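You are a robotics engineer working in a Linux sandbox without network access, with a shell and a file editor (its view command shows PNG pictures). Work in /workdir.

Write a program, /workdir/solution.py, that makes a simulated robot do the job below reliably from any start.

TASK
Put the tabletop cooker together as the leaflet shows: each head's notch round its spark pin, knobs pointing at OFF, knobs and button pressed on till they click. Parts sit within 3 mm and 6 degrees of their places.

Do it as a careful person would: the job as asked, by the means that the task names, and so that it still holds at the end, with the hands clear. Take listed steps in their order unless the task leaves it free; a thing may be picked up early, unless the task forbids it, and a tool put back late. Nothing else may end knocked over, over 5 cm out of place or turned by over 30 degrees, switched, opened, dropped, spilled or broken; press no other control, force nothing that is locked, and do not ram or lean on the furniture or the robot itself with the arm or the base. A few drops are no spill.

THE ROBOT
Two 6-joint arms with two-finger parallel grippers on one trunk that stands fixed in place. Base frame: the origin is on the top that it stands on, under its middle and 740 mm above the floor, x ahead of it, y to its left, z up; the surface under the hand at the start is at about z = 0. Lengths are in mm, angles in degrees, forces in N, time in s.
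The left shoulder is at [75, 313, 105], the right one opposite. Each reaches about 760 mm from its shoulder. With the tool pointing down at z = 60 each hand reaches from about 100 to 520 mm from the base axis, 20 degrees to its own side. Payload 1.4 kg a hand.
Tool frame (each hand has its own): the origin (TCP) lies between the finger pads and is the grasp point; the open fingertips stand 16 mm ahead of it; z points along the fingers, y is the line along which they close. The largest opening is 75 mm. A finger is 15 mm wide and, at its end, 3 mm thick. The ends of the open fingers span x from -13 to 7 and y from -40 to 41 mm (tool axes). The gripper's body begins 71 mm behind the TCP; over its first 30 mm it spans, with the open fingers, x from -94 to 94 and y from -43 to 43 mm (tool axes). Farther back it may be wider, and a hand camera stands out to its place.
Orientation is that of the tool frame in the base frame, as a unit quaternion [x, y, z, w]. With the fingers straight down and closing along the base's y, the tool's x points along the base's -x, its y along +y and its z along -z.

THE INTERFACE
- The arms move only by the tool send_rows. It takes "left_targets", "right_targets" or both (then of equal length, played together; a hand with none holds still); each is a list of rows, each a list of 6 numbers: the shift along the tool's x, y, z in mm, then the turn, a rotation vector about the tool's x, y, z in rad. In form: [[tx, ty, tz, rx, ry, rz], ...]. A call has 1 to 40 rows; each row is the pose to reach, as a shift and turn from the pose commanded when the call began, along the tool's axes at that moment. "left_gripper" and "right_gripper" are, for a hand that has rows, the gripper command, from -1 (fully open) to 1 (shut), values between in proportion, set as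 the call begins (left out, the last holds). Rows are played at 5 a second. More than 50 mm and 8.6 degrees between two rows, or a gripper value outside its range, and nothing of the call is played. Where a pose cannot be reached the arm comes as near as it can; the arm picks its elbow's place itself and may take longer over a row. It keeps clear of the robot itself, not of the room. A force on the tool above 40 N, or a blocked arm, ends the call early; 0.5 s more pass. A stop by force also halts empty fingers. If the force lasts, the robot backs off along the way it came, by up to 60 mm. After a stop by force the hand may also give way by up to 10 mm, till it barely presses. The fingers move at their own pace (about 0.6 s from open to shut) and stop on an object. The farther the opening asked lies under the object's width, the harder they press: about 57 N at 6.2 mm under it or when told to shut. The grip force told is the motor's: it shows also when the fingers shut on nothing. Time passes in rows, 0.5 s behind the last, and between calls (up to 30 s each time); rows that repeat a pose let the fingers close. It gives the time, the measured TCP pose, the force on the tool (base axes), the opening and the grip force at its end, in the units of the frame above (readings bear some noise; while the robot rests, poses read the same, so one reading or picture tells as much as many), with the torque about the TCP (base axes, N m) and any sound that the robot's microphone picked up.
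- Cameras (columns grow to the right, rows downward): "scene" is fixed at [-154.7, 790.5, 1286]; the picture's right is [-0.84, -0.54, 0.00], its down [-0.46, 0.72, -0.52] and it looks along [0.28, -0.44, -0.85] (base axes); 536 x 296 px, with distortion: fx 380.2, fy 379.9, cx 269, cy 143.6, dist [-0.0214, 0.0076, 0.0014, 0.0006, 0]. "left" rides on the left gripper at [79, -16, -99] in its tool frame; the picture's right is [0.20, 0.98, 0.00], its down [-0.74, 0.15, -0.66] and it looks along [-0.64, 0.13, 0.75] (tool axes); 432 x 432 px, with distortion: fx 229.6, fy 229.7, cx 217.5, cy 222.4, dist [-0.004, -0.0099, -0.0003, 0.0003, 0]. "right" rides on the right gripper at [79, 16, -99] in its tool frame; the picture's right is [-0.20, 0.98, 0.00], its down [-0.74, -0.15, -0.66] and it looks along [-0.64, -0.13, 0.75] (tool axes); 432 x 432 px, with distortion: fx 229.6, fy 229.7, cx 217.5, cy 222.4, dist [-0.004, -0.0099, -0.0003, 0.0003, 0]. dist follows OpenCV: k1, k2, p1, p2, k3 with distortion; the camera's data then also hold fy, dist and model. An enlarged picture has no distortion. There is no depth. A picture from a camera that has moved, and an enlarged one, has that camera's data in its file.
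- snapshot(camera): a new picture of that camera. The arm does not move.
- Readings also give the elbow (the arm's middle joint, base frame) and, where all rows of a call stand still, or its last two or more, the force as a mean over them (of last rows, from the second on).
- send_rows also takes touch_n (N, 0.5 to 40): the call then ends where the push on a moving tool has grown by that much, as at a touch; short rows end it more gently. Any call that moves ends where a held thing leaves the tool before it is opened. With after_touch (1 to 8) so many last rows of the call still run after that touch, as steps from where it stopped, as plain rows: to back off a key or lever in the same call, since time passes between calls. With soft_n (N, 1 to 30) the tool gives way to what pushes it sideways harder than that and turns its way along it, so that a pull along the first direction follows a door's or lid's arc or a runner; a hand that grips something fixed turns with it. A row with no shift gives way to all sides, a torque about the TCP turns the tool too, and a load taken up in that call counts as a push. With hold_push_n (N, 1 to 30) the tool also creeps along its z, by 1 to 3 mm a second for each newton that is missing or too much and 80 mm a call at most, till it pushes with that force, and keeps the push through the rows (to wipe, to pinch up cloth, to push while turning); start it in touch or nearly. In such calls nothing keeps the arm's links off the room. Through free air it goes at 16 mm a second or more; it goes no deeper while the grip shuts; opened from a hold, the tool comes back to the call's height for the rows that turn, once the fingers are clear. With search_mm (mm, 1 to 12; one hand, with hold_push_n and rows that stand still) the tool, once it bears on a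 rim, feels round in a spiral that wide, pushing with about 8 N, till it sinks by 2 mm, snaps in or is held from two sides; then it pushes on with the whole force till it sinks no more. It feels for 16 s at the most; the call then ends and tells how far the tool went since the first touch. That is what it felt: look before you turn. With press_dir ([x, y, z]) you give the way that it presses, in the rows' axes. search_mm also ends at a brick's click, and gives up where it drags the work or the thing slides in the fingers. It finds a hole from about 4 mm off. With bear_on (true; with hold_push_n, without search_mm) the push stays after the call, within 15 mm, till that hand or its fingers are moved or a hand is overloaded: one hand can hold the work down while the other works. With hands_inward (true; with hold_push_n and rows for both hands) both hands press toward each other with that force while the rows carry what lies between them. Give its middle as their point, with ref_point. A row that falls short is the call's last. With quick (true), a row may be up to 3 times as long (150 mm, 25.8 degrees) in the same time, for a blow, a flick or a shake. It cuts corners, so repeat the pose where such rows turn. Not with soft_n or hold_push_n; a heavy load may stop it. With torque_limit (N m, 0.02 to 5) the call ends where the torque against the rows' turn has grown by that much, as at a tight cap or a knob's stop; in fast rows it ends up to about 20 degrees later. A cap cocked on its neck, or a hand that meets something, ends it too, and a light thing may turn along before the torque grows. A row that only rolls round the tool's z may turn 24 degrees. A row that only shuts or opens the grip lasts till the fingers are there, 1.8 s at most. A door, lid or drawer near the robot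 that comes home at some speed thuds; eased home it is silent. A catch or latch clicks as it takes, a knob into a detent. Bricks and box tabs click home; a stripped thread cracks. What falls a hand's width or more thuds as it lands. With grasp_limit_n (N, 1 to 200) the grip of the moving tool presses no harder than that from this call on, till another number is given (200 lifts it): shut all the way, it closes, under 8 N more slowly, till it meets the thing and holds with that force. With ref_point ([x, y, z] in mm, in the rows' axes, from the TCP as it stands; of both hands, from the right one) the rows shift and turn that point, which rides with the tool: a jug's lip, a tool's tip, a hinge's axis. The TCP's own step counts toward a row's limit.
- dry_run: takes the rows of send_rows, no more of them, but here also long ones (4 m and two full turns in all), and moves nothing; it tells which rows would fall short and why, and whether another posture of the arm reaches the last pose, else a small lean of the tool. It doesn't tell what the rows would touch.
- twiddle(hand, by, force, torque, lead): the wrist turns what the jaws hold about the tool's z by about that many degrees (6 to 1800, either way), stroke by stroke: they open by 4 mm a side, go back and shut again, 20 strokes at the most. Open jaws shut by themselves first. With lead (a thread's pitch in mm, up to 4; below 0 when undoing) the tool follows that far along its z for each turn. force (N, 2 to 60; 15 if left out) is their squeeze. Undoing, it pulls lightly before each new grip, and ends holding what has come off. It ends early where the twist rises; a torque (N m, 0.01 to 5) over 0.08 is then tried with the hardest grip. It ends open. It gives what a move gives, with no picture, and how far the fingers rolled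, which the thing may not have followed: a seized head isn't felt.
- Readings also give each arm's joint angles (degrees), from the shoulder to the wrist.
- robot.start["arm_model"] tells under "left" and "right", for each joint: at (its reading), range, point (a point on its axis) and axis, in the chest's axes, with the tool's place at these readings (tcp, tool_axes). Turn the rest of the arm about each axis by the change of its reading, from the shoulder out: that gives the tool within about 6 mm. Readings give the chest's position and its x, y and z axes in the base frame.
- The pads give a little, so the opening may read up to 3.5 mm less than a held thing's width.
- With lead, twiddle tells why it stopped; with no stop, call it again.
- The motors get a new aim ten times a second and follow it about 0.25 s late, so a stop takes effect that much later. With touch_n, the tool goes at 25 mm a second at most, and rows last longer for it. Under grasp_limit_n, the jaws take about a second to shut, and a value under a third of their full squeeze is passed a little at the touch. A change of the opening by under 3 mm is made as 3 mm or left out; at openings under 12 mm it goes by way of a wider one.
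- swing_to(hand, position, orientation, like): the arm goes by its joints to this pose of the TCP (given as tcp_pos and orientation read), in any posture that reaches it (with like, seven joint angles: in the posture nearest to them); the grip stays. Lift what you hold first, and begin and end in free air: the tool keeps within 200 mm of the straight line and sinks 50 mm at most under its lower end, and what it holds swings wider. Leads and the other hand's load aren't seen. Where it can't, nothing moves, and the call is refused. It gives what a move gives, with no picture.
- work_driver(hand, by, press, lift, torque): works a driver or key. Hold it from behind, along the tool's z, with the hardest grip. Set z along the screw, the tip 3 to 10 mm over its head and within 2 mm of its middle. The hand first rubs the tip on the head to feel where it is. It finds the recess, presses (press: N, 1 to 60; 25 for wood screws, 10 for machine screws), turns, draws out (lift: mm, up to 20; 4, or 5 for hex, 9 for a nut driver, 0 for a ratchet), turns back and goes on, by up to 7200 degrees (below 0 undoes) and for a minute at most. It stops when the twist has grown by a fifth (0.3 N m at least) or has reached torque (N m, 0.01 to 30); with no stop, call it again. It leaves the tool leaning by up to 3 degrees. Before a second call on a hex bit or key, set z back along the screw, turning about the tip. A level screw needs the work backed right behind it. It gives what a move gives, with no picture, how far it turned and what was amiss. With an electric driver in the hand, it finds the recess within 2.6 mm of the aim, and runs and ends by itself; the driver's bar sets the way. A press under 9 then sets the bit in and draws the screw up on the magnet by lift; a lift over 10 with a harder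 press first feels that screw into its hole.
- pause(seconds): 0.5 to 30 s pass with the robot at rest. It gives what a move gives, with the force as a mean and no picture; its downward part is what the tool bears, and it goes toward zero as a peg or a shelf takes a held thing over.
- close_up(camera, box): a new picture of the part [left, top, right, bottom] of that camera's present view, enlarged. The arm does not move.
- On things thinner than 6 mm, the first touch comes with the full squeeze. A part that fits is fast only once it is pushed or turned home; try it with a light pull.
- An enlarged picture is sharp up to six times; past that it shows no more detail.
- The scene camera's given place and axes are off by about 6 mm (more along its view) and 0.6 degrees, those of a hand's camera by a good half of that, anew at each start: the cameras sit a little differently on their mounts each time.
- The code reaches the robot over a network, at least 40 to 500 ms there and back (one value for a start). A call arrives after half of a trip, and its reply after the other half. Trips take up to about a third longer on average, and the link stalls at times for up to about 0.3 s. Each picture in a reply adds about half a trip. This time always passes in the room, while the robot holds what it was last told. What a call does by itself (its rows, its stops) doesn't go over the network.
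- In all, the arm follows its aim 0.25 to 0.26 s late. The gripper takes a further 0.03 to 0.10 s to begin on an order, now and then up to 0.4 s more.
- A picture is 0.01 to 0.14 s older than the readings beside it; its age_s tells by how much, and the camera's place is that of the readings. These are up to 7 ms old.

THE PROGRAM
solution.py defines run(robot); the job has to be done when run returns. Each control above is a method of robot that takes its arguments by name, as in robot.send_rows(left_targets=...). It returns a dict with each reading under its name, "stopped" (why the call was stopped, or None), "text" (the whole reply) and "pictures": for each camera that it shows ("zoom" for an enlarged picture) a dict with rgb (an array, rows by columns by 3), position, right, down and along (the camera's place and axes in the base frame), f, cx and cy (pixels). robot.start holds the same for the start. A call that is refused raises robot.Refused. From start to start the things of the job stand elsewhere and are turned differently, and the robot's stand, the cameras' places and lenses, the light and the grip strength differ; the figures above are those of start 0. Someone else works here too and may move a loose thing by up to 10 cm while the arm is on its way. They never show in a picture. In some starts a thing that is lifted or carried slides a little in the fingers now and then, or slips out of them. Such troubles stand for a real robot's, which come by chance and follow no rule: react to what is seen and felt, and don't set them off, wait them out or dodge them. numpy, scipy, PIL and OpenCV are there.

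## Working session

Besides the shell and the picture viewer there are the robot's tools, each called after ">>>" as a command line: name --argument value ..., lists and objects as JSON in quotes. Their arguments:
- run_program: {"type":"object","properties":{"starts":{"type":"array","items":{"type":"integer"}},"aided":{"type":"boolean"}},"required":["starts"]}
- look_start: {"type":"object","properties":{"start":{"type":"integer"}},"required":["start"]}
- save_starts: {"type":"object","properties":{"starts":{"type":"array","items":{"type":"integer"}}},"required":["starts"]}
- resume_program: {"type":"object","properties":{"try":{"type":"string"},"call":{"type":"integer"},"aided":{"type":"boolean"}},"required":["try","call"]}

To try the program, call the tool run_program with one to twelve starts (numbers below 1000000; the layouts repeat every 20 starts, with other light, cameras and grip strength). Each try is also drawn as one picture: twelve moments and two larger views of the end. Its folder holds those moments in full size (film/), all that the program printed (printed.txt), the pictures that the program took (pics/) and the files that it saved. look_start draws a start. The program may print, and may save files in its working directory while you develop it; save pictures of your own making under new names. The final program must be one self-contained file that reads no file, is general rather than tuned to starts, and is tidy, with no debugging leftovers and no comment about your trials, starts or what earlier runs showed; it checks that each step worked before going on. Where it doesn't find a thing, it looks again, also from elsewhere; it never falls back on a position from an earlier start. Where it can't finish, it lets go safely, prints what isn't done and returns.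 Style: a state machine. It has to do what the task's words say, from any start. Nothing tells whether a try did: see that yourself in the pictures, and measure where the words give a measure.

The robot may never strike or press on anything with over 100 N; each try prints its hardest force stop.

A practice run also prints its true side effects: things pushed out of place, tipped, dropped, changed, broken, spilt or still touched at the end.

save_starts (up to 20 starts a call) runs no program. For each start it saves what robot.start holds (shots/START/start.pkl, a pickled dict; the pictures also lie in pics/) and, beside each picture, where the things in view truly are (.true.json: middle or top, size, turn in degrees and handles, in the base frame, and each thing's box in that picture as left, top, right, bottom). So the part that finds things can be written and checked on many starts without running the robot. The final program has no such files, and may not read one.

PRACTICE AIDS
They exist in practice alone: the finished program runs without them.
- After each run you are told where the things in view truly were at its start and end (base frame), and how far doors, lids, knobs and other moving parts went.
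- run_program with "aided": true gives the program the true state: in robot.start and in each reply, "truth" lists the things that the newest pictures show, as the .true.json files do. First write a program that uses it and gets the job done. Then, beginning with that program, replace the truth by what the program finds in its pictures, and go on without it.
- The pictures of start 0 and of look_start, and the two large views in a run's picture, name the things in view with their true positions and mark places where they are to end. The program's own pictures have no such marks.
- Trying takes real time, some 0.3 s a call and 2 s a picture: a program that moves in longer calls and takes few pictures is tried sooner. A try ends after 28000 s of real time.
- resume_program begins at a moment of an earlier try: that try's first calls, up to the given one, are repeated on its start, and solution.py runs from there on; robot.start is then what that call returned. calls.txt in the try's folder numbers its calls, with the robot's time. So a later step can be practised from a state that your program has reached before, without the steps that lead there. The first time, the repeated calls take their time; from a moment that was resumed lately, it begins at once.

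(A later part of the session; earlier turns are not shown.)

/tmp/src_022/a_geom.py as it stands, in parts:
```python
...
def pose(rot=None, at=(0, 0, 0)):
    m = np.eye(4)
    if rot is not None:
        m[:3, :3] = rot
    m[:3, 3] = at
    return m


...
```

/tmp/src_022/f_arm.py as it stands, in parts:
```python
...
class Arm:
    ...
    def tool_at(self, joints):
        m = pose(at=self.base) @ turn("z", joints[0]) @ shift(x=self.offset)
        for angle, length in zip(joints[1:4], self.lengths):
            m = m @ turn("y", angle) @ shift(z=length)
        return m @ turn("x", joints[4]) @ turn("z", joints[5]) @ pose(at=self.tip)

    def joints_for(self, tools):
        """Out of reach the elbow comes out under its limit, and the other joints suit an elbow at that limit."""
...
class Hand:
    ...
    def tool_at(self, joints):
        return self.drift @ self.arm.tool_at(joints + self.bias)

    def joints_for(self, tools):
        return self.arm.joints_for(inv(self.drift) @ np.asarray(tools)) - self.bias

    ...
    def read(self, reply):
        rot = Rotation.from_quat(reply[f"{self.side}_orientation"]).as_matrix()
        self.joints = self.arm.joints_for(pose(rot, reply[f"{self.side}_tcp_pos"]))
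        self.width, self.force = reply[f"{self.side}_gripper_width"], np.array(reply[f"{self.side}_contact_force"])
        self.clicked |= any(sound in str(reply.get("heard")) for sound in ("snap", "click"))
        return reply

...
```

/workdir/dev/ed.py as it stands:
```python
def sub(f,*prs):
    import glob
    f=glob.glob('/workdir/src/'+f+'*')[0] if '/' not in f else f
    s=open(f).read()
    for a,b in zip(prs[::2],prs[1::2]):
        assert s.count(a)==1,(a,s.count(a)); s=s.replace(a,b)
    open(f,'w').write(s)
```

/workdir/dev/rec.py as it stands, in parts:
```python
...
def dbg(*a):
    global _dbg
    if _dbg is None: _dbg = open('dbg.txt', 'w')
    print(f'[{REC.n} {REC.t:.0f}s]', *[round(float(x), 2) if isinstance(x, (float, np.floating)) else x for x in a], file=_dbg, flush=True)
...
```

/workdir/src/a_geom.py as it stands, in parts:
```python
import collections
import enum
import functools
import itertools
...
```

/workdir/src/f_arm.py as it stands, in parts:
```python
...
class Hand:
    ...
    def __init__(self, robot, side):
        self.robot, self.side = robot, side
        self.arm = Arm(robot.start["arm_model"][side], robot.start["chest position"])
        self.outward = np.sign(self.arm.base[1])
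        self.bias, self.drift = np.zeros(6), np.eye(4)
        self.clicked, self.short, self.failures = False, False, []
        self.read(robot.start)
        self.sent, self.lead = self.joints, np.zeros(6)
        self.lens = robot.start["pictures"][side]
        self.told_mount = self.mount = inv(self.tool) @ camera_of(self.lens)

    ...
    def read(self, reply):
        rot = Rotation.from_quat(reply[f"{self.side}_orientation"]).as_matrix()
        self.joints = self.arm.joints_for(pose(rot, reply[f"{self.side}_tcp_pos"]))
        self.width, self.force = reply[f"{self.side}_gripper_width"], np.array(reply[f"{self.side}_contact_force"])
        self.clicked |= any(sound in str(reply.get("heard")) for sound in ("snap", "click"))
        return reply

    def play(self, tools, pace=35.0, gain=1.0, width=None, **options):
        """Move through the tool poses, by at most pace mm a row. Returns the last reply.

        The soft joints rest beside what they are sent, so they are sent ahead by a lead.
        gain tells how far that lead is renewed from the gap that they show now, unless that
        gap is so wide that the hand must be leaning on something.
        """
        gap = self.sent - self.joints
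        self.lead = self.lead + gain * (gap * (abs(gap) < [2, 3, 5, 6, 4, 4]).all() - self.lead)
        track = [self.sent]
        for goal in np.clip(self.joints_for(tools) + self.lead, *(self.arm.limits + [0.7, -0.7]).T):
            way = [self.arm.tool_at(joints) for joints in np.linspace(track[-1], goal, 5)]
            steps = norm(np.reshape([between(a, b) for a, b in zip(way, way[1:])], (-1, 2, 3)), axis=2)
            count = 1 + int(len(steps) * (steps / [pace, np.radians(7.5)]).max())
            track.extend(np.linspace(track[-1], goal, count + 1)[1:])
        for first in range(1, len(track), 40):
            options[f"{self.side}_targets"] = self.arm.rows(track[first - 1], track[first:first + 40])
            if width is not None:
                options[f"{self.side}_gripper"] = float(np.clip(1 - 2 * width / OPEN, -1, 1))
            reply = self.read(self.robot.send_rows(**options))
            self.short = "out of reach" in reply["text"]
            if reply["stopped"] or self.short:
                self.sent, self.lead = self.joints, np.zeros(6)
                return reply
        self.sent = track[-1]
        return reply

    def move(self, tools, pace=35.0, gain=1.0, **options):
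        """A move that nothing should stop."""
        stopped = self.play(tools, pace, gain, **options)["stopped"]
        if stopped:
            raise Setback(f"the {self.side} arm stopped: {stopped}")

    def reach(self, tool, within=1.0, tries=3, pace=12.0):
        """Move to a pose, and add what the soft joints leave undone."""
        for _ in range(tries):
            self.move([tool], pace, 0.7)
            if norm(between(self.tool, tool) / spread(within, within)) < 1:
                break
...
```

```bash
cd /workdir; cat src/l_job.py
```

```text
# ---------------------------------------------------------------- the job

State = enum.Enum("State", "FIND_COOKER CALIBRATE SURVEY REVIEW PLAN GRASP CARRY ALIGN SEAT PRESS SET_DOWN RELEASE CHECK RECOVER FINISH DONE")
PATIENCE = 7
STATE = [None]  #DBG


class Job:
    """The state machine. Each state is the method of its name, which returns the next state."""

    def __init__(self, robot):
        self.robot, self.bench = robot, Bench(robot)
        self.setbacks, self.moves = collections.Counter(), collections.Counter()
        self.surveys = self.misses = 0
        self.doubted = set()
        self.step = self.part = self.move = self.held = self.seen = self.home = None
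        self.calibrated = self.seating = False

    def run(self):
        state = State.FIND_COOKER
        while state is not State.DONE:
            dbg('==', state.name); STATE[0] = state.name  #DBG
            try:
                state = getattr(self, state.name.lower())()
            except (Setback, self.robot.Refused) as trouble:
                print(f"{state.name}: {trouble}")
                dbg('SETBACK', trouble)  #DBG
                self.setbacks[self.step] += 1
                if state is State.FINISH:
                    state = State.DONE
                else:
                    state = State.RECOVER if self.setbacks[self.step] < PATIENCE else State.FINISH

    def find_cooker(self):
        bench = self.bench
        for hand in bench.hands:
            hand.move([lookout(hand, 20, 240, 220, 15)], width=OPEN)
        for hand in bench.hands:
            for bearing in (-35, -55, -15, 20):
                hand.move([lookout(hand, bearing, 240, 220, 15)])
                view = hand.look()
                for guess in cooker_guesses(view):
                    found = cooker_near(view, guess, 12)
                    dbg('cooker', pp(found.pose), found.support, found.count)  #DBG
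                    if found.support > 0.5:
                        bench.cooker = upright(found.pose, TOP)
                        bench.leaflet = bench.cooker @ shift(150, 0, -TOP)
                        return State.CALIBRATE
        raise Setback("the cooker is not in view")

    def calibrate(self):
        bench, sightings = self.bench, []
        for hand in bench.hands:
            pictures, seen = [], bench.cooker
            for x, y, swing, lean in ((20, 50, 0, 10), (20, 50, 45, 15), (20, 50, -45, 15), (-20, 0, 0, 30), (-40, 60, 0, 0)):
                goal = vantage(hand, bench.terrain(), apply(bench.cooker, [x, y * hand.outward, 0]), 65, swing, lean)
                if goal is None:
                    continue
                bench.travel(hand, goal)
                wide = hand.look()
                pictures.append(wide.picture)
                found = cooker_near(wide, seen, 35)
                dbg('calib', hand.side, pp(found.pose), found.support, found.count)  #DBG
                if found.support > 0.45:
                    near = hand.look(apply(found.pose, [0, 60 * hand.outward, 0]), 90)
                    found = fit([near, wide], FITTINGS, found.pose, spread(3, 1), blur=(1.0, 0.4))
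                    sightings.append((hand, hand.joints, inv(near.camera) @ found.pose, found.doubt))
                    seen = found.pose
            support = calibrate_mount(hand, [hand.look(hand.tool[:3, 3], 45).picture] + pictures)
            if support < 0.3 or sum(by is hand for by, *_ in sightings) < 3:
                raise Setback(f"the {hand.side} camera could not be calibrated")
        bench.cooker, self.calibrated = calibrate_joints(bench.hands, sightings, bench.cooker), True
        note('calib', ck=bench.cooker, H={h.side: (h.bias, h.drift, h.mount) for h in bench.hands})  #DBG
        return State.SURVEY

    def survey(self):
        bench, views = self.bench, []
        aside, self.surveys = (0, 9, -9)[self.surveys % 3], self.surveys + 1
        for hand, (bearing, *place) in itertools.product(bench.hands[::-1], LOOKOUTS):
            goal = lookout(hand, bearing + aside, *place)
            if abs(goal[1, 3] - bench.cooker[1, 3]) < 580 and bench.terrain().room(goal, hand_shape(OPEN), 20) > 12:
                bench.travel(hand, goal)
                views.append(hand.look())
        note('survey', n=REC.n, count=len(views))  #DBG
        bench.follow_cooker(views)
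        overview = Overview(views, bench.cooker)
        bench.leaflet, boards = overview.leaflet(), overview.ground()
        known, bench.loose, bench.ground = bench.loose, [], np.full(CELLS, 60.0)
        guesses = [(rank, kind, guess) for kind in ORDER for rank, guess in enumerate(overview.guesses(kind, bench.leaflet))]
        for _, kind, guess in sorted(guesses, key=lambda entry: entry[0] + 3 * (entry[2][2, 3] > BOARD + 20)):
            if not bench.lacking(kind) or any(part.distance(guess) < min(part.kind.radius, 70) for part in bench.loose):
                continue
            same = [part.pose for part in known if part.kind is kind and part.distance(guess) < 12]
            where = same[0] if same else bench.examine(kind, guess, 3 * aside)
            if where is not None and not any(part.kind is kind and part.distance(where) < 10 for part in bench.parts()):
                bench.loose.append(Part(kind, where))
        bench.ground = boards
        note('loose', parts=[(p.kind.name, p.pose) for p in bench.loose], ground=boards, leaflet=bench.leaflet)  #DBG
        return State.REVIEW

    def review(self):
        """Look again at the seated parts that may have been disturbed, from the top down."""
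        for step in STEPS[::-1]:
            if step in self.doubted and step in self.bench.seated and self.bench.exposed(*step):
                self.step = step
                return State.CHECK
        return State.PLAN

    def plan(self):
        """Choose the next part of the leaflet, and the move that seats it or brings it to a better place."""
        bench = self.bench
        self.step = next((step for step in STEPS if step not in bench.seated), None)
        if self.step is None:
            return State.FINISH
        kind, index = self.step
        parts = [part for part in bench.loose if part.kind is kind]
        if not parts or (bench.lacking(kind) and self.setbacks[self.step] < 3):
            raise Setback(f"a {kind.name} is not in view")
        self.moves[self.step] += 1
        if self.moves[self.step] > 2 * PATIENCE:
            return State.FINISH
        self.part = min(parts, key=lambda part: (not part.on_cooker, part.pose[1, 3]))
        terrain, seat = bench.terrain(but=self.part), bench.cooker @ kind.seats[index]
        start = rested(kind, self.part.pose, bench.ground)
        self.move = direct = move_to_seat(bench.hands, kind, start, seat, terrain)
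        if direct.cost > DETOUR + 5:
            detour = move_to_rest(bench.hands, kind, start, seat, terrain, free_spots(terrain, bench.cooker, kind.radius))
            self.move = min(direct, detour, key=lambda move: move.cost)
        if self.move.hand is None:
            bench.loose.remove(self.part)
            raise Setback(f"no hand can take the {kind.name}")
        self.seating = self.move is direct
        dbg('plan', kind.name, index, pp(self.part.pose), self.move.hand.side, 'cost', direct.cost, self.move.cost, 'hold', self.move.hold.point, 'lean', round(np.degrees(np.arctan2(-self.move.grasp[2, 0], -self.move.grasp[2, 2]))), 'cant', round(tilt_of(self.move.cant)), 'goal', pp(self.move.goal), self.move.hand.joints_for([self.part.pose @ self.move.grasp @ self.move.cant, self.move.goal @ self.move.grasp]).round().astype(int).tolist())  #DBG
        return State.GRASP

    def grasp(self):
        """Look at the part once more from just above it, take it and lift it."""
        bench, part, kind = self.bench, self.part, self.part.kind
        _, hand, hold, grasp, cant, _ = self.move
        hand.grip(opening(hold))
        if not bench.approach(hand, part, grasp @ cant @ shift(z=-STAND_OFF), 0.5 - 0.02 * self.setbacks[self.step]):
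            raise Setback(f"the {kind.name} is no longer where it was")
        take = part.pose @ grasp @ cant
        hand.move([take @ shift(z=-STAND_OFF + 8)], 12)
        hand.reach(take, 1.2)
        dbg('at', ps(between(np.eye(4), inv(take) @ hand.tool)), hand.force)  #DBG
        if norm(between(take, hand.tool)[:3]) > (4 if hand.short else 10):
            raise hand.failure(take, f"the fingers do not get round the {kind.name}")
        held = cant @ inv(hand.tool) @ part.pose
        hand.grip(0)
        dbg('width', hand.width, REC.last[hand.side + '_grasp_force'])  #DBG
        if not max(0.8, hold.width - 6) < hand.width < hold.width + 4:
            raise hand.failure(take, f"the fingers missed the {kind.name}")
        self.held, hand.clicked = shift(y=inv(grasp)[1, 3] - held[1, 3]) @ held, False
        hand.move(rise(hand, hand.tool, np.zeros((1, 3)), hand.tool[2, 3] + 19)[-1:], 10, 0.5)
        return State.CARRY

    def carry(self):
        kind, hand = self.part.kind, self.move.hand
        above = shift(z=kind.hover if self.seating else 14)
        self.bench.travel(hand, above @ self.move.goal @ inv(self.held), apply(self.held, kind.skin))
        self.seen = self.bench.cooker
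        return State.ALIGN if self.seating else State.SET_DOWN

    def aim(self):
        """Look at the held part over the cooker, and set home, the tool pose that seats it.

        Returns by how many mm the part would miss if it went straight down.
        """
        (kind, index), hand = self.step, self.move.hand
        if hand.width < 0.8:
            raise Setback(f"the {kind.name} has left the fingers")
        guesses = [hand.tool @ shift(z=10) @ turn("y", angle) @ shift(z=-10) @ self.held for angle in (0, -7, 7, -16, 16)]
        part, base = self.bench.sight(hand, kind, guesses, self.seen, spread(3, (3, 3, 1.5)))
        if part.support < 0.35 or base.support < 0.35:
            raise hand.failure(hand.tool, f"the {kind.name} and its seat are not both in view")
        old = self.held  #DBG
        self.held, self.seen = inv(hand.tool) @ part.pose, base.pose
        seat, yaw = kind.seats[index].copy(), yaw_of(inv(base.pose) @ part.pose)
        if kind in RESTS_ON:
            seat[:2, 3] = (seat + self.bench.seated[RESTS_ON[kind], index])[:2, 3] / 2
        target = base.pose @ seat @ turn("z", yaw - wrap(yaw, kind.period) if kind.period else yaw)
        self.home, way = target @ inv(self.held), between(part.pose, target)
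        dbg('   held', ps(between(old, self.held)), 'way', ps(way), hand.width)  #DBG
        if hand.slack([self.home, shift(z=kind.entries[0] + 3) @ self.home]).min() < -3:
            raise Setback(f"the {kind.name} has turned in the fingers")
        return norm(way[:2]) + norm(way[3:]) * kind.radius / 2

    def align(self):
        """Centre the part just above each pin or rim that it has to pass."""
        kind, hand = self.part.kind, self.move.hand
        if self.aim() > 8:
            hand.move([shift(z=kind.hover) @ self.home], 8, 0.5)
            if self.aim() > 15:
                hand.relax()
                raise hand.failure(self.home, f"the {kind.name} is held up beside its seat")
        for entry in kind.entries:
            for tries in range(10):
                if entry == kind.entries[0]:
                    hand.settle(shift(z=entry + 4) @ self.home)
                else:
                    hand.move([shift(z=entry + z) @ self.home for z in (9, 4, 2.5)], 5, 0.6)
                if self.aim() < (0.8 if entry == kind.entries[-1] else 1.4) + 0.15 * tries:
                    break
            else:
                raise hand.failure(self.home, f"the {kind.name} does not come over its seat")
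        return State.SEAT

    def seat(self):
        """Lower the part with a light push. If it stands on a rim of the cooker, rub it round a little."""
        kind, hand = self.part.kind, self.move.hand
        hand.move([shift(z=-6) @ self.home], 3, 0.6)
        for radius in (0,) if kind in RESTS_ON else (3, 5, 0):
            dbg('lowered', ps(between(self.home, hand.tool)), hand.force, sound())  #DBG
            proud = hand.tool[2, 3] - self.home[2, 3]
            if proud < kind.entries[-1] / 2:
                STATE[0] = 'LOW'; keep = self.home, self.held, self.seen; self.aim(); self.home, self.held, self.seen = keep  #DBG
                return State.PRESS if kind in PUSH_FITS else State.RELEASE
            if radius:
                rub = [shift(*radius * turn("z", way)[:2, 0], proud - 5) for way in range(0, 390, 30)]
                hand.move(np.array(rub + [shift(z=proud - 5), shift(z=-7)]) @ self.home, 3, 0)
        self.misses += 1
        if self.misses % 3 == 0:
            raise hand.failure(self.home, f"the {kind.name} does not go down")
        hand.move([shift(z=kind.entries[0] + 8) @ self.home], 6, 0)
        return State.ALIGN

    def press(self):
        """Push harder step by step till the part clicks."""
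        hand = self.move.hand
        for depth in range(12, 90, 5):
            if hand.clicked or norm(hand.force) > 33:
                break
            hand.move([shift(z=-depth) @ self.home], 3, 0)
            dbg('pressed', depth, ps(between(self.home, hand.tool)), hand.force, sound())  #DBG
        hand.move([shift(z=-3) @ self.home], 8, 0)
        dbg('eased', ps(between(self.home, hand.tool)), hand.force, sound())  #DBG
        if not hand.clicked:
            raise hand.failure(self.home, f"the {self.part.kind.name} does not click")
        return State.RELEASE

    def set_down(self):
        hand = self.move.hand
        self.home = self.move.goal @ inv(self.held)
        hand.reach(shift(z=9) @ self.home, 1.5)
        for depth in (5, 10, 15, 20):
            hand.move([shift(z=-depth) @ self.home], 4, 0)
            dbg('down', depth, ps(between(self.home, hand.tool)), hand.force)  #DBG
            if hand.tool[2, 3] > self.home[2, 3] - depth + 4:
                return State.RELEASE
        raise Setback(f"the {self.part.kind.name} meets no ground")

    def let_go(self):
        """Take the push off, open the fingers and draw them back."""
        hand = self.move.hand
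        hand.relax()
        hand.grip(max(opening(self.move.hold), hand.width))
        self.held = None
        hand.reach(hand.tool @ shift(z=-STAND_OFF), 5.0)

    def release(self):
        self.let_go()
        if self.seating:
            return State.CHECK
        kind, goal = self.part.kind, self.move.goal
        where = self.bench.examine(kind, upright(goal, BOARD))
        if where is None:
            raise Setback(f"the {kind.name} is not where it was put down")
        self.bench.loose.append(Part(kind, where))
        return State.PLAN

    def check(self):
        """See from above whether the part sits in its place. If it doesn't, it counts as loose again."""
        bench, (kind, index) = self.bench, self.step
        fresh = self.step not in bench.seated
        self.doubted.discard(self.step)
        where = bench.inspect(kind, index, self.move.hand)
        if where is None:
            raise Setback(f"the {kind.name} is not seen on its seat")
        off, turned = between(kind.seats[index], where), abs(yaw_of(where)) if kind.period else 0.0
        dbg('CHECK' if fresh else 'RECHECK', kind.name, index, ps(off), 1)  #DBG
        mm, degrees = (2.6, 3.5) if fresh else (3.2, 6.0)
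        if max(norm(off[:2]), abs(off[2])) > mm or max(tilt_of(where), turned) > degrees:
            print(f"The {kind.name} does not sit right.")
            bench.loose.append(Part(kind, bench.cooker @ where))
            return State.REVIEW
        bench.seated[self.step] = where
        if fresh:
            for hand in bench.hands:
                hand.failures.clear()
            if len(bench.seated) == len(STEPS):
                self.doubted = set(STEPS) - {self.step}
        return State.REVIEW

    def recover(self):
        """Put down what is still held; with empty hands, look over the table anew."""
        bench = self.bench
        if not self.calibrated:
            return State.FIND_COOKER
        self.doubted = set(bench.seated)
        if self.held is not None and self.move.hand.width > 0.8:
            kind, terrain = self.part.kind, bench.terrain()
            self.move = move_aside(self.move, kind, inv(self.held), terrain, free_spots(terrain, bench.cooker, kind.radius))
            self.seating = False
            return State.CARRY
        self.held = None
        for hand in bench.hands:
            bench.withdraw(hand)
        return State.SURVEY

    def finish(self):
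        missing = [kind.name for kind, index in STEPS if (kind, index) not in self.bench.seated]
        print("Not fitted: " + ", ".join(missing) if missing else "The cooker is put together.")
        if self.held is not None:
            self.move.hand.play([shift(z=-self.move.hand.tool[2, 3]) @ self.move.hand.tool], 4, touch_n=8)
            self.let_go()
        if self.calibrated:
            for hand in self.bench.hands:
                self.bench.park(hand, -25)
        return State.DONE


def run(robot):
    Job(robot).run()
```

```bash
cd /workdir; cat dev/mk.sh dev/py dev/ed.py dev/dr1.py dev/dr2.py; cat dev/tb.py; cat dev/dl.py; cat dev/mock.py; ls dev runs | tail -80
```

```text
#!/bin/bash
# mk.sh [extra]  : development build;  mk.sh final : the clean program
cd /workdir
if [ "$1" = final ]; then cat src/*.py | grep -v '#DBG' > solution.py; else cat src/*.py $1 dev/rec.py > solution.py; fi
python3 -m py_compile solution.py && rm -rf __pycache__
#!/bin/bash
export OMP_NUM_THREADS=1 OPENBLAS_NUM_THREADS=1 PYTHONPATH=$PYTHONPATH:/workdir/dev
cd /workdir/dev; exec python3 "$@"
def sub(f,*prs):
    import glob
    f=glob.glob('/workdir/src/'+f+'*')[0] if '/' not in f else f
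    s=open(f).read()
    for a,b in zip(prs[::2],prs[1::2]):
        assert s.count(a)==1,(a,s.count(a)); s=s.replace(a,b)
    open(f,'w').write(s)
import builtins
_carry = Job.carry; _dropped = set(); _rng = np.random.default_rng()
def print(*a, **k):
    if 'file' in k: builtins.print(*a, **k)
def carry(self):
    if self.step in _dropped: return _carry(self)
    if not _dropped:
        h = self.bench.hands[0]
        for J in ([61,-27,139,61,15,-96],[48,-27,137,52,23,44],[45,-24,131,76,5,-42],[-7,-35,139,64,-8,46],[41,-15,129,69,2,42],[34,-30,132,82,-5,-83]):
            dbg('dry', J, self.robot.dry_run(left_targets=h.arm.rows(h.sent, [np.array(J, float)]))['text'])
    _dropped.add(self.step)
    kind, hand = self.part.kind, self.move.hand
    load = apply(self.held, kind.skin)
    way = route(hand, shift(z=kind.hover) @ self.move.goal @ inv(self.held), self.bench.terrain(), np.vstack([hand_shape(hand.width), load]), 12 + norm(load, axis=1).max() / 7)
    J = hand.joints_for([hand.tool] + way); T = [hand.tool_at(j) for a, b in zip(J, J[1:]) for j in np.linspace(a, b, 2 + int(norm(between(hand.tool_at(a), hand.tool_at(b))[:3]) / 30))[1:]]
    k = int(_rng.uniform(0.15, 0.85) * len(T)) + 1
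    hand.move(T[:k]); dbg('DROP', kind.name, pp(hand.tool @ self.held))
    hand.move(T[k:k + 2], width=min(OPEN, hand.width + 10)); hand.grip(0)
    self.setbacks[self.step] = 3
    raise Setback('dropped')
Job.carry = carry
_survey = Job.survey
def survey(self):
    s = _survey(self)
    if self.step and self.bench.lacking(self.step[0]):
        dbg('LOST', self.step[0].name); self.setbacks[self.step] = 9
    return s
Job.survey = survey


import builtins
_rng = np.random.default_rng()
_TN = {'lid': 'burner lid', 'knob': 'cooker knob'}
def print(*a, **k):
    if 'file' in k: builtins.print(*a, **k)
def drop_one(self, part, tumble):
    bench, kind = self.bench, part.kind
    index = int(part.pose[1, 3] > bench.cooker[1, 3]) % len(kind.seats)
    self.step, self.part = (kind, index), part
    terrain, seat = bench.terrain(but=part), bench.cooker @ kind.seats[index]
    start = rested(kind, part.pose, bench.ground)
    self.move = move_to_seat(bench.hands, kind, start, seat, terrain)
    if self.move.cost > 15:
        self.move = move_to_rest(bench.hands, kind, start, seat, terrain, free_spots(terrain, bench.cooker, kind.radius))
    if self.move.hand is None: return
    hand, was = self.move.hand, part.pose
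    self.grasp()
    others = [t['centre'] for t in REC.last.get('truth', []) if t['name'] == _TN.get(kind.name, kind.name)]
    load = apply(self.held, kind.skin)
    way = route(hand, shift(z=kind.hover) @ self.move.goal @ inv(self.held), bench.terrain(), np.vstack([hand_shape(hand.width), load]), 12 + norm(load, axis=1).max() / 7)
    J = hand.joints_for([hand.tool] + way)
    T = [hand.tool_at(j) for a, b in zip(J, J[1:]) for j in np.linspace(a, b, 2 + int(norm(between(hand.tool_at(a), hand.tool_at(b))[:3]) / 30))[1:]]
    if tumble:
        up = rise(hand, hand.tool, np.zeros((1, 3)), 150)
        j = hand.joints_for(up[-1]); tip = pointing(j[0], _rng.uniform(50, 85)) @ turn('z', _rng.uniform(-110, 110))
        T = up + [pose(tip[:3, :3], up[-1][:3, 3] + [0, 0, 35])]; k = len(T); T = T + T[-1:] * 2
        if hand.slack(T[-1]) < 0 or bench.terrain().room(T[-1], hand_shape(OPEN), 10) < 15: T = up + up[-1:] * 2; k = len(up)
    else:
        near = [i for i, t in enumerate(T) if norm(t[:2, 3] - hand.tool[:2, 3]) < 100]
        k = _rng.integers(1, near[-1] + 2)
    hand.move(T[:k]); at = hand.tool @ self.held
    hand.move((T + T[-1:] * 2)[k:k + 2], width=min(OPEN, hand.width + 5)); self.held = None
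    bench.withdraw(hand)
    ground, bench.ground = bench.ground, np.full(CELLS, 60.0)
    try:
        point, true, wides = np.r_[at[:2, 3], 20], None, []
        for radius, swing in ((70, 0), (110, 30), (110, -30)):
            h = bench.view_from(point, radius, swing, hand)
            if h is None: continue
            h.look(); wides.append(REC.n)
            ts = [t for t in REC.last['truth'] if t['name'] == _TN.get(kind.name, kind.name)
                  and not any(p.kind is kind and norm(apply(p.pose, kind.middle)[:2] - t['centre'][:2]) < 15 for p in bench.loose)]
            if ts: true = min(ts, key=lambda t: norm(point - t['centre'])); break
        if true is None:
            dbg('DROP', tumble, kind.name, pp(at), 'GONE'); return
        c, looks = np.array(true['centre']), []
        part.pose = shift(*c) @ shift(z=-kind.height / 2); bench.loose.append(part); part.dead = True
        for swing in (0, 45, -45):
            h = bench.view_from(c, kind.radius, swing, hand)
            if h: h.look(c + _rng.uniform(-8, 8, 3), kind.radius + 32); looks.append(REC.n)
        bench.loose.remove(part)
        where = bench.examine(kind, shift(*c[:2], 9 if c[2] < 58 else 56) @ turn('z', true['yaw']))
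        note('drop', kind=kind.name, at=at, was=was, true=true, wides=wides, looks=looks, found=where, tumble=tumble, parts=[(p.kind.name, p.pose) for p in bench.loose])
        dbg('DROP', tumble, kind.name, pp(at), 'true', true['centre'], true['tilt'], 'off', round(norm(c[:2] - at[:2, 3])), 'found', None if where is None else pp(where @ shift(*kind.middle)))
        if where is not None and abs(tilt_of(where) - true['tilt']) < 8 and norm(apply(where, kind.middle) - c) < 12: part.pose, part.dead = where, False
        bench.loose.append(part)
    finally:
        bench.ground = ground
def review(self):
    for tumble in (0, 0, 1):
        for part in sorted(self.bench.loose, key=lambda p: _rng.random() - 2 * ORDER.index(p.kind) * 0 + 2 * (p.kind in (DRIP_RING, SUPPORT))):
            if getattr(part, 'dead', 0) or (tumble and part.kind is SUPPORT): continue
            try: drop_one(self, part, tumble)
            except Setback as e:
                dbg('SKIP', part.kind.name, e); self.held = None
                for h in self.bench.hands: self.bench.withdraw(h)
                part.dead = True
                if part not in self.bench.loose: self.bench.loose.append(part)
    for h in self.bench.hands: self.bench.park(h, 60)
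    return State.DONE
Job.review = review
from dl import *
import multiprocessing as mp
def one(k):
    kind=KN[k['kind']]; rng=np.random.default_rng(k['i']); c=np.array(k['true']['centre']); t=time.time()
    V=[mkview(v) for v in k['V'][:2]]
    guess=shift(*c[:2]+rng.uniform(-8,8,2),9 if c[2]<58 else 56)@turn('z',k['true']['yaw'] if kind is SUPPORT else 0)
    others=[(CASING+FITTINGS,k['ck'])]+[(KN[n].solids,m) for n,m in k['parts'] if norm(m[:2,3]-c[:2])<170]
    F=[f for f in poses_of(V,kind,guess,others,True) if f.count>25]
    rows=[]
    for f in F:
        G=[fits_near([v],kind.solids,[f.pose],8,spread(4,1),others)[0] for v in V]
        rows.append(dict(pose=f.pose,s=[g.support for g in G],m=[float(mark_shown(v,kind,g.pose)) for v,g in zip(V,G)],P=[g.pose for g in G],
            ok=abs(tilt_of(f.pose)-k['true']['tilt'])<9 and norm(apply(f.pose,kind.middle)-c)<13))
    return k['i'],rows,time.time()-t
if __name__=='__main__':
    S=[k for k in D if (k['true']['tilt']>12 or k['i']%4==0) and any(a in k['kind'] for a in sys.argv[1:])]
    try: O=pickle.load(open('tb.pkl','rb'))
    except: O={}
    for i,rows,t in mp.Pool(2).imap(one,S):
        O[i]=rows; k=D[i]; sc=lambda r:np.mean(np.array(r['s'][:2])*(.5+.5*np.array(r['m'][:2])))
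        f=lambda rs:'-' if not rs else (lambda r:f"t{tilt_of(r['pose']):.0f} z{apply(r['pose'],KN[k['kind']].middle)[2]-k['true']['centre'][2]:.0f} {np.round(r['s'][:2],2)} {np.round(r['m'][:2],1)}")(max(rs,key=sc))
        good=max(rows,key=sc)['ok'] if rows else 0
        if not good or k['true']['tilt']>45 or k['kind']=='lid': print(i,k['kind'],k['true']['tilt'],'OK ' if good else 'BAD',f([r for r in rows if r['ok']]),'|',f([r for r in rows if not r['ok']]),'%.0fs'%t,flush=True)
    print(len(S)); pickle.dump(O,open('tb.pkl','wb'))
from rl import *
def mkview(d):
    v=View.__new__(View); v.__dict__.update(d); v.shrunken={}; v.tone=cv2.GaussianBlur(v.rgb.astype(np.float32),(0,0),0.7); return v
D=pickle.load(open('/workdir/dev/drops.pkl','rb'))
D=[k for k in D if k['V']]
for i,k in enumerate(D): k['i']=i
def crop(v,c,r,n=170):
    u=v.project(np.array(c,float)); s=v.scale(np.array(c,float))*r
    M=np.array([[n/2/s,0,n/2-u[0]*n/2/s],[0,n/2/s,n/2-u[1]*n/2/s]]); return cv2.warpAffine(v.rgb,M,(n,n),flags=cv2.INTER_CUBIC)
"""mock.py FROM TO : kinematic dry runs of the whole job on shuffled layouts"""
from rl import *
import lab
G=lab.__dict__
TY=[130,80,80,80,130,80,130,80,80,130,80,80,230,130,80,180,30,80,80,-20]; TX=[-50 if s in(6,13) else 0 for s in range(20)]
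def world(seed):
    rng=np.random.default_rng(seed)
    while 1:
        a,d=rng.integers(20,size=2); T=truth(a)
        if sum(t['name'] in TN for t in T)==13: break
    if seed%3==0: d=a
    off=np.array([TX[d]-TX[a],TY[d]-TY[a],0.])
    c=[t for t in T if t['name']=='tabletop cooker'][0]; ck=shift(*c['centre'][:2]+off[:2],TOP)@turn('z',c['yaw']+90)@shift(-12)
    ground=BOARD*(sum(cells_under(shift(*t['centre']+off)@turn('z',t['yaw']+90),160,125) for t in T if t['name']=='drying board')>0)
    P=[Part(TN[t['name']],shift(*t['centre'][:2]+off[:2],0)@turn('z',t['yaw']+90)) for t in T if t['name'] in TN]
    for p in P:
        for _ in range(30):
            m=shift(*rng.uniform(-25,25,2))@p.pose@turn('z',rng.uniform(-30,30))
            r=lambda k:min(k.radius,80)
            if all(q is p or q.distance(m)>r(q.kind)+r(p.kind)+8 for q in P) and (abs(apply(inv(ck),m[:3,3]))[:2]>np.array([120,160])+r(p.kind)+5).any(): p.pose=m; break
        p.pose[2,3]=ground[cell_of(p.pose[:3,3])]
    return a,d,ck,ground,P,shift(563+TX[d],TY[d])
class Bot:
    Refused=KeyError
    def __init__(s,d): s.start=pickle.load(open(f'/workdir/shots/{d}/start.pkl','rb'))
def play(s,tools,pace=35.,gain=1.,width=None,**o):
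    J=s.joints_for(tools); W.worst=min(W.worst,s.arm.slack(J).min()); W.calls+=1
    s.joints=s.sent=np.clip(J[-1],*(s.arm.limits+[.7,-.7]).T)
    if width is not None: s.width=width or W.job.move.hold.width
    return {'stopped':None}
class V: picture=None; camera=np.eye(4)
Hand.play=play; Hand.look=lambda s,*a:V
G['cooker_guesses']=lambda v:[W.ck]
G['cooker_near']=lambda *a:Fit(W.rough,1,100,None)
G['fit']=lambda views,solids,start,*a,**k:Fit(start,1,100,None)
def near(views,solids,guesses,*a,**k): return [Fit(guesses[0],1,100,None)]
G['fits_near']=near; G['calibrate_mount']=lambda *a:1; G['calibrate_joints']=lambda *a:W.ck; G['mark_shown']=lambda *a:1
class Ov:
    def __init__(s,*a): pass
    def leaflet(s): return W.leaflet
    def ground(s): return W.ground
    def guesses(s,kind,l): return [p.pose for p in W.P if p.kind is kind]
G['Overview']=Ov; G['poses_of']=lambda view,kind,guess,others:[Fit(shift(*guess[:2,3],W.ground[cell_of(guess[:3,3])])@turn('z',yaw_of(guess)),1,100,None)]
def set_down(s): s.move.hand.move([s.move.goal@inv(s.held)]); return State.RELEASE
Hand.clears_itself=lambda *a:True; Bench.follow_cooker=lambda *a:None; Job.set_down=set_down; Job.press=lambda s:State.RELEASE
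class W: pass
class REC: n=0; last=collections.defaultdict(int)
G['REC']=REC; G['sound']=lambda:''
def d_(*a):
    if a[0]=='plan': W.plans.append((a[1],round(a[7],1)))
    if a[0]=='SETBACK': W.sb.append((G['STATE'][0],str(a[1])))
    if len(sys.argv)>3 and a[0] in('plan','SETBACK'): print(*a)
G['dbg']=d_; G['print']=lambda *a:None
for seed in range(int(sys.argv[1]),int(sys.argv[2])):
    a,d,W.ck,W.ground,W.P,W.leaflet=world(seed); rng=np.random.default_rng(seed)
    W.rough=shift(*rng.uniform(-30,30,2))@W.ck; W.worst=9; W.calls=0; W.plans=[]; W.sb=[]; t=time.time()
    W.job=Job(Bot(d)); W.job.run()
    print(seed,(int(a),int(d)),'ok' if len(W.job.bench.seated)==13 else 'FAIL',len(W.plans),'max',max(W.plans,key=lambda p:p[1],default=0),'slack %.1f'%W.worst,W.sb[:3],'%.0fs'%(time.time()-t),flush=True)
013_start3
013_start5
013_start6
013_start7
014_start6
015_start11
015_start15
015_start18
015_start26
015_start28
015_start36
015_start59
015_start9
016_start15
017_start21
017_start22
017_start23
017_start27
017_start29
017_start30
017_start32
017_start33
017_start34
017_start37
017_start51
017_start79
018_start29
018_start32
018_start46
018_start55
019_start40
019_start41
019_start42
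019_start43
019_start44
019_start45
019_start48
019_start49
019_start50
019_start52
019_start53
019_start55
020_start54
020_start56
020_start57
020_start58
020_start63
020_start66
020_start67
020_start71
020_start72
020_start73
020_start75
020_start99
021_start1
021_start17
021_start2
021_start6
021_start75
021_start8
022_start100
022_start101
022_start102
022_start103
022_start104
022_start105
022_start106
022_start107
022_start108
022_start109
022_start113
022_start115
023_start0
023_start11
023_start14
023_start17
023_start18
023_start3
023_start6
023_start9
```

```bash
cd /workdir/dev; cat > e1.py <<'EOF'
from ed import sub
sub('a_', "import collections\n", "import collections\nimport contextlib\n")
# --- arms
sub('f_', """        self.clicked, self.short, self.failures = False, False, []
""", """        self.clicked = self.short = self.adrift = False
        self.failures = []
""",
"""        self.joints = self.arm.joints_for(pose(rot, reply[f"{self.side}_tcp_pos"]))
""", """        self.joints = self.arm.joints_for(pose(rot, reply[f"{self.side}_tcp_pos"]))
        self.posture = [float(angle) for angle in reply[f"{self.side}_joint angles"]]
""",
"""            if reply["stopped"] or self.short:
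                self.sent, self.lead = self.joints, np.zeros(6)
                return reply
        self.sent = track[-1]
        return reply
""", """            if reply["stopped"] or self.short:
                self.lead *= not reply["stopped"]
                self.sent, self.adrift = self.joints + self.lead, True
                return reply
        self.sent = track[-1]
        return reply

    def anchor(self):
        \"\"\"Rows count from the last aim, which a move that ends early leaves unknown. Give the robot a known one.\"\"\"
        if self.adrift:
            tool = self.arm.tool_at(self.sent)
            with contextlib.suppress(self.robot.Refused):
                self.read(self.robot.swing_to(hand=self.side, position=tool[:3, 3].tolist(), like=self.posture,
                                              orientation=Rotation.from_matrix(tool[:3, :3]).as_quat().tolist()))
                self.adrift = False
            dbg('anchor', self.adrift, (self.sent - self.joints).round(1))  #DBG
""")
EOF
python3 e1.py; cat rec.py; grep -l "out of reach" ../runs/02*/calls.txt 2>/dev/null | head; ls ../runs/023_start0
```

```text
import pickle, time, traceback
np.set_printoptions(precision=1, suppress=True, linewidth=200)
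LOG = []
class Rec:
    def __init__(s, r):
        s.r = r; s.start = r.start; s.Refused = r.Refused; s.f = open('log.pkl', 'wb'); s.n = 0; s.t = 0
        pickle.dump(('start', {}, r.start), s.f); globals()['REC'] = s
    def __getattr__(s, name):
        def call(**k):
            r = getattr(s.r, name)(**k); s.n += 1; s.t = r.get('time_s', s.t); s.last = r
            pickle.dump((name, k, r), s.f); s.f.flush()
            return r
        return call
_dbg = None
def dbg(*a):
    global _dbg
    if _dbg is None: _dbg = open('dbg.txt', 'w')
    print(f'[{REC.n} {REC.t:.0f}s]', *[round(float(x), 2) if isinstance(x, (float, np.floating)) else x for x in a], file=_dbg, flush=True)
def sound(): return [l for l in REC.last['text'].split('\n') if not l.startswith(('left_','right_','time','chest','left joints','right joints'))]
def note(tag, **k): pickle.dump(('note', tag, k), REC.f)
def pp(m): return f'({m[0,3]:.1f} {m[1,3]:.1f} {m[2,3]:.1f} y{yaw_of(m):.1f} t{tilt_of(m):.1f})'
def ps(s): return np.r_[s[:3], np.degrees(s[3:])]
_run = run
def run(robot):
    t = time.process_time()
    try: _run(Rec(robot))
    finally: dbg('cpu', time.process_time() - t); REC.f.close()
calls.txt
dbg.txt
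film
film.png
log.pkl
pics
printed.txt
solution.py
```

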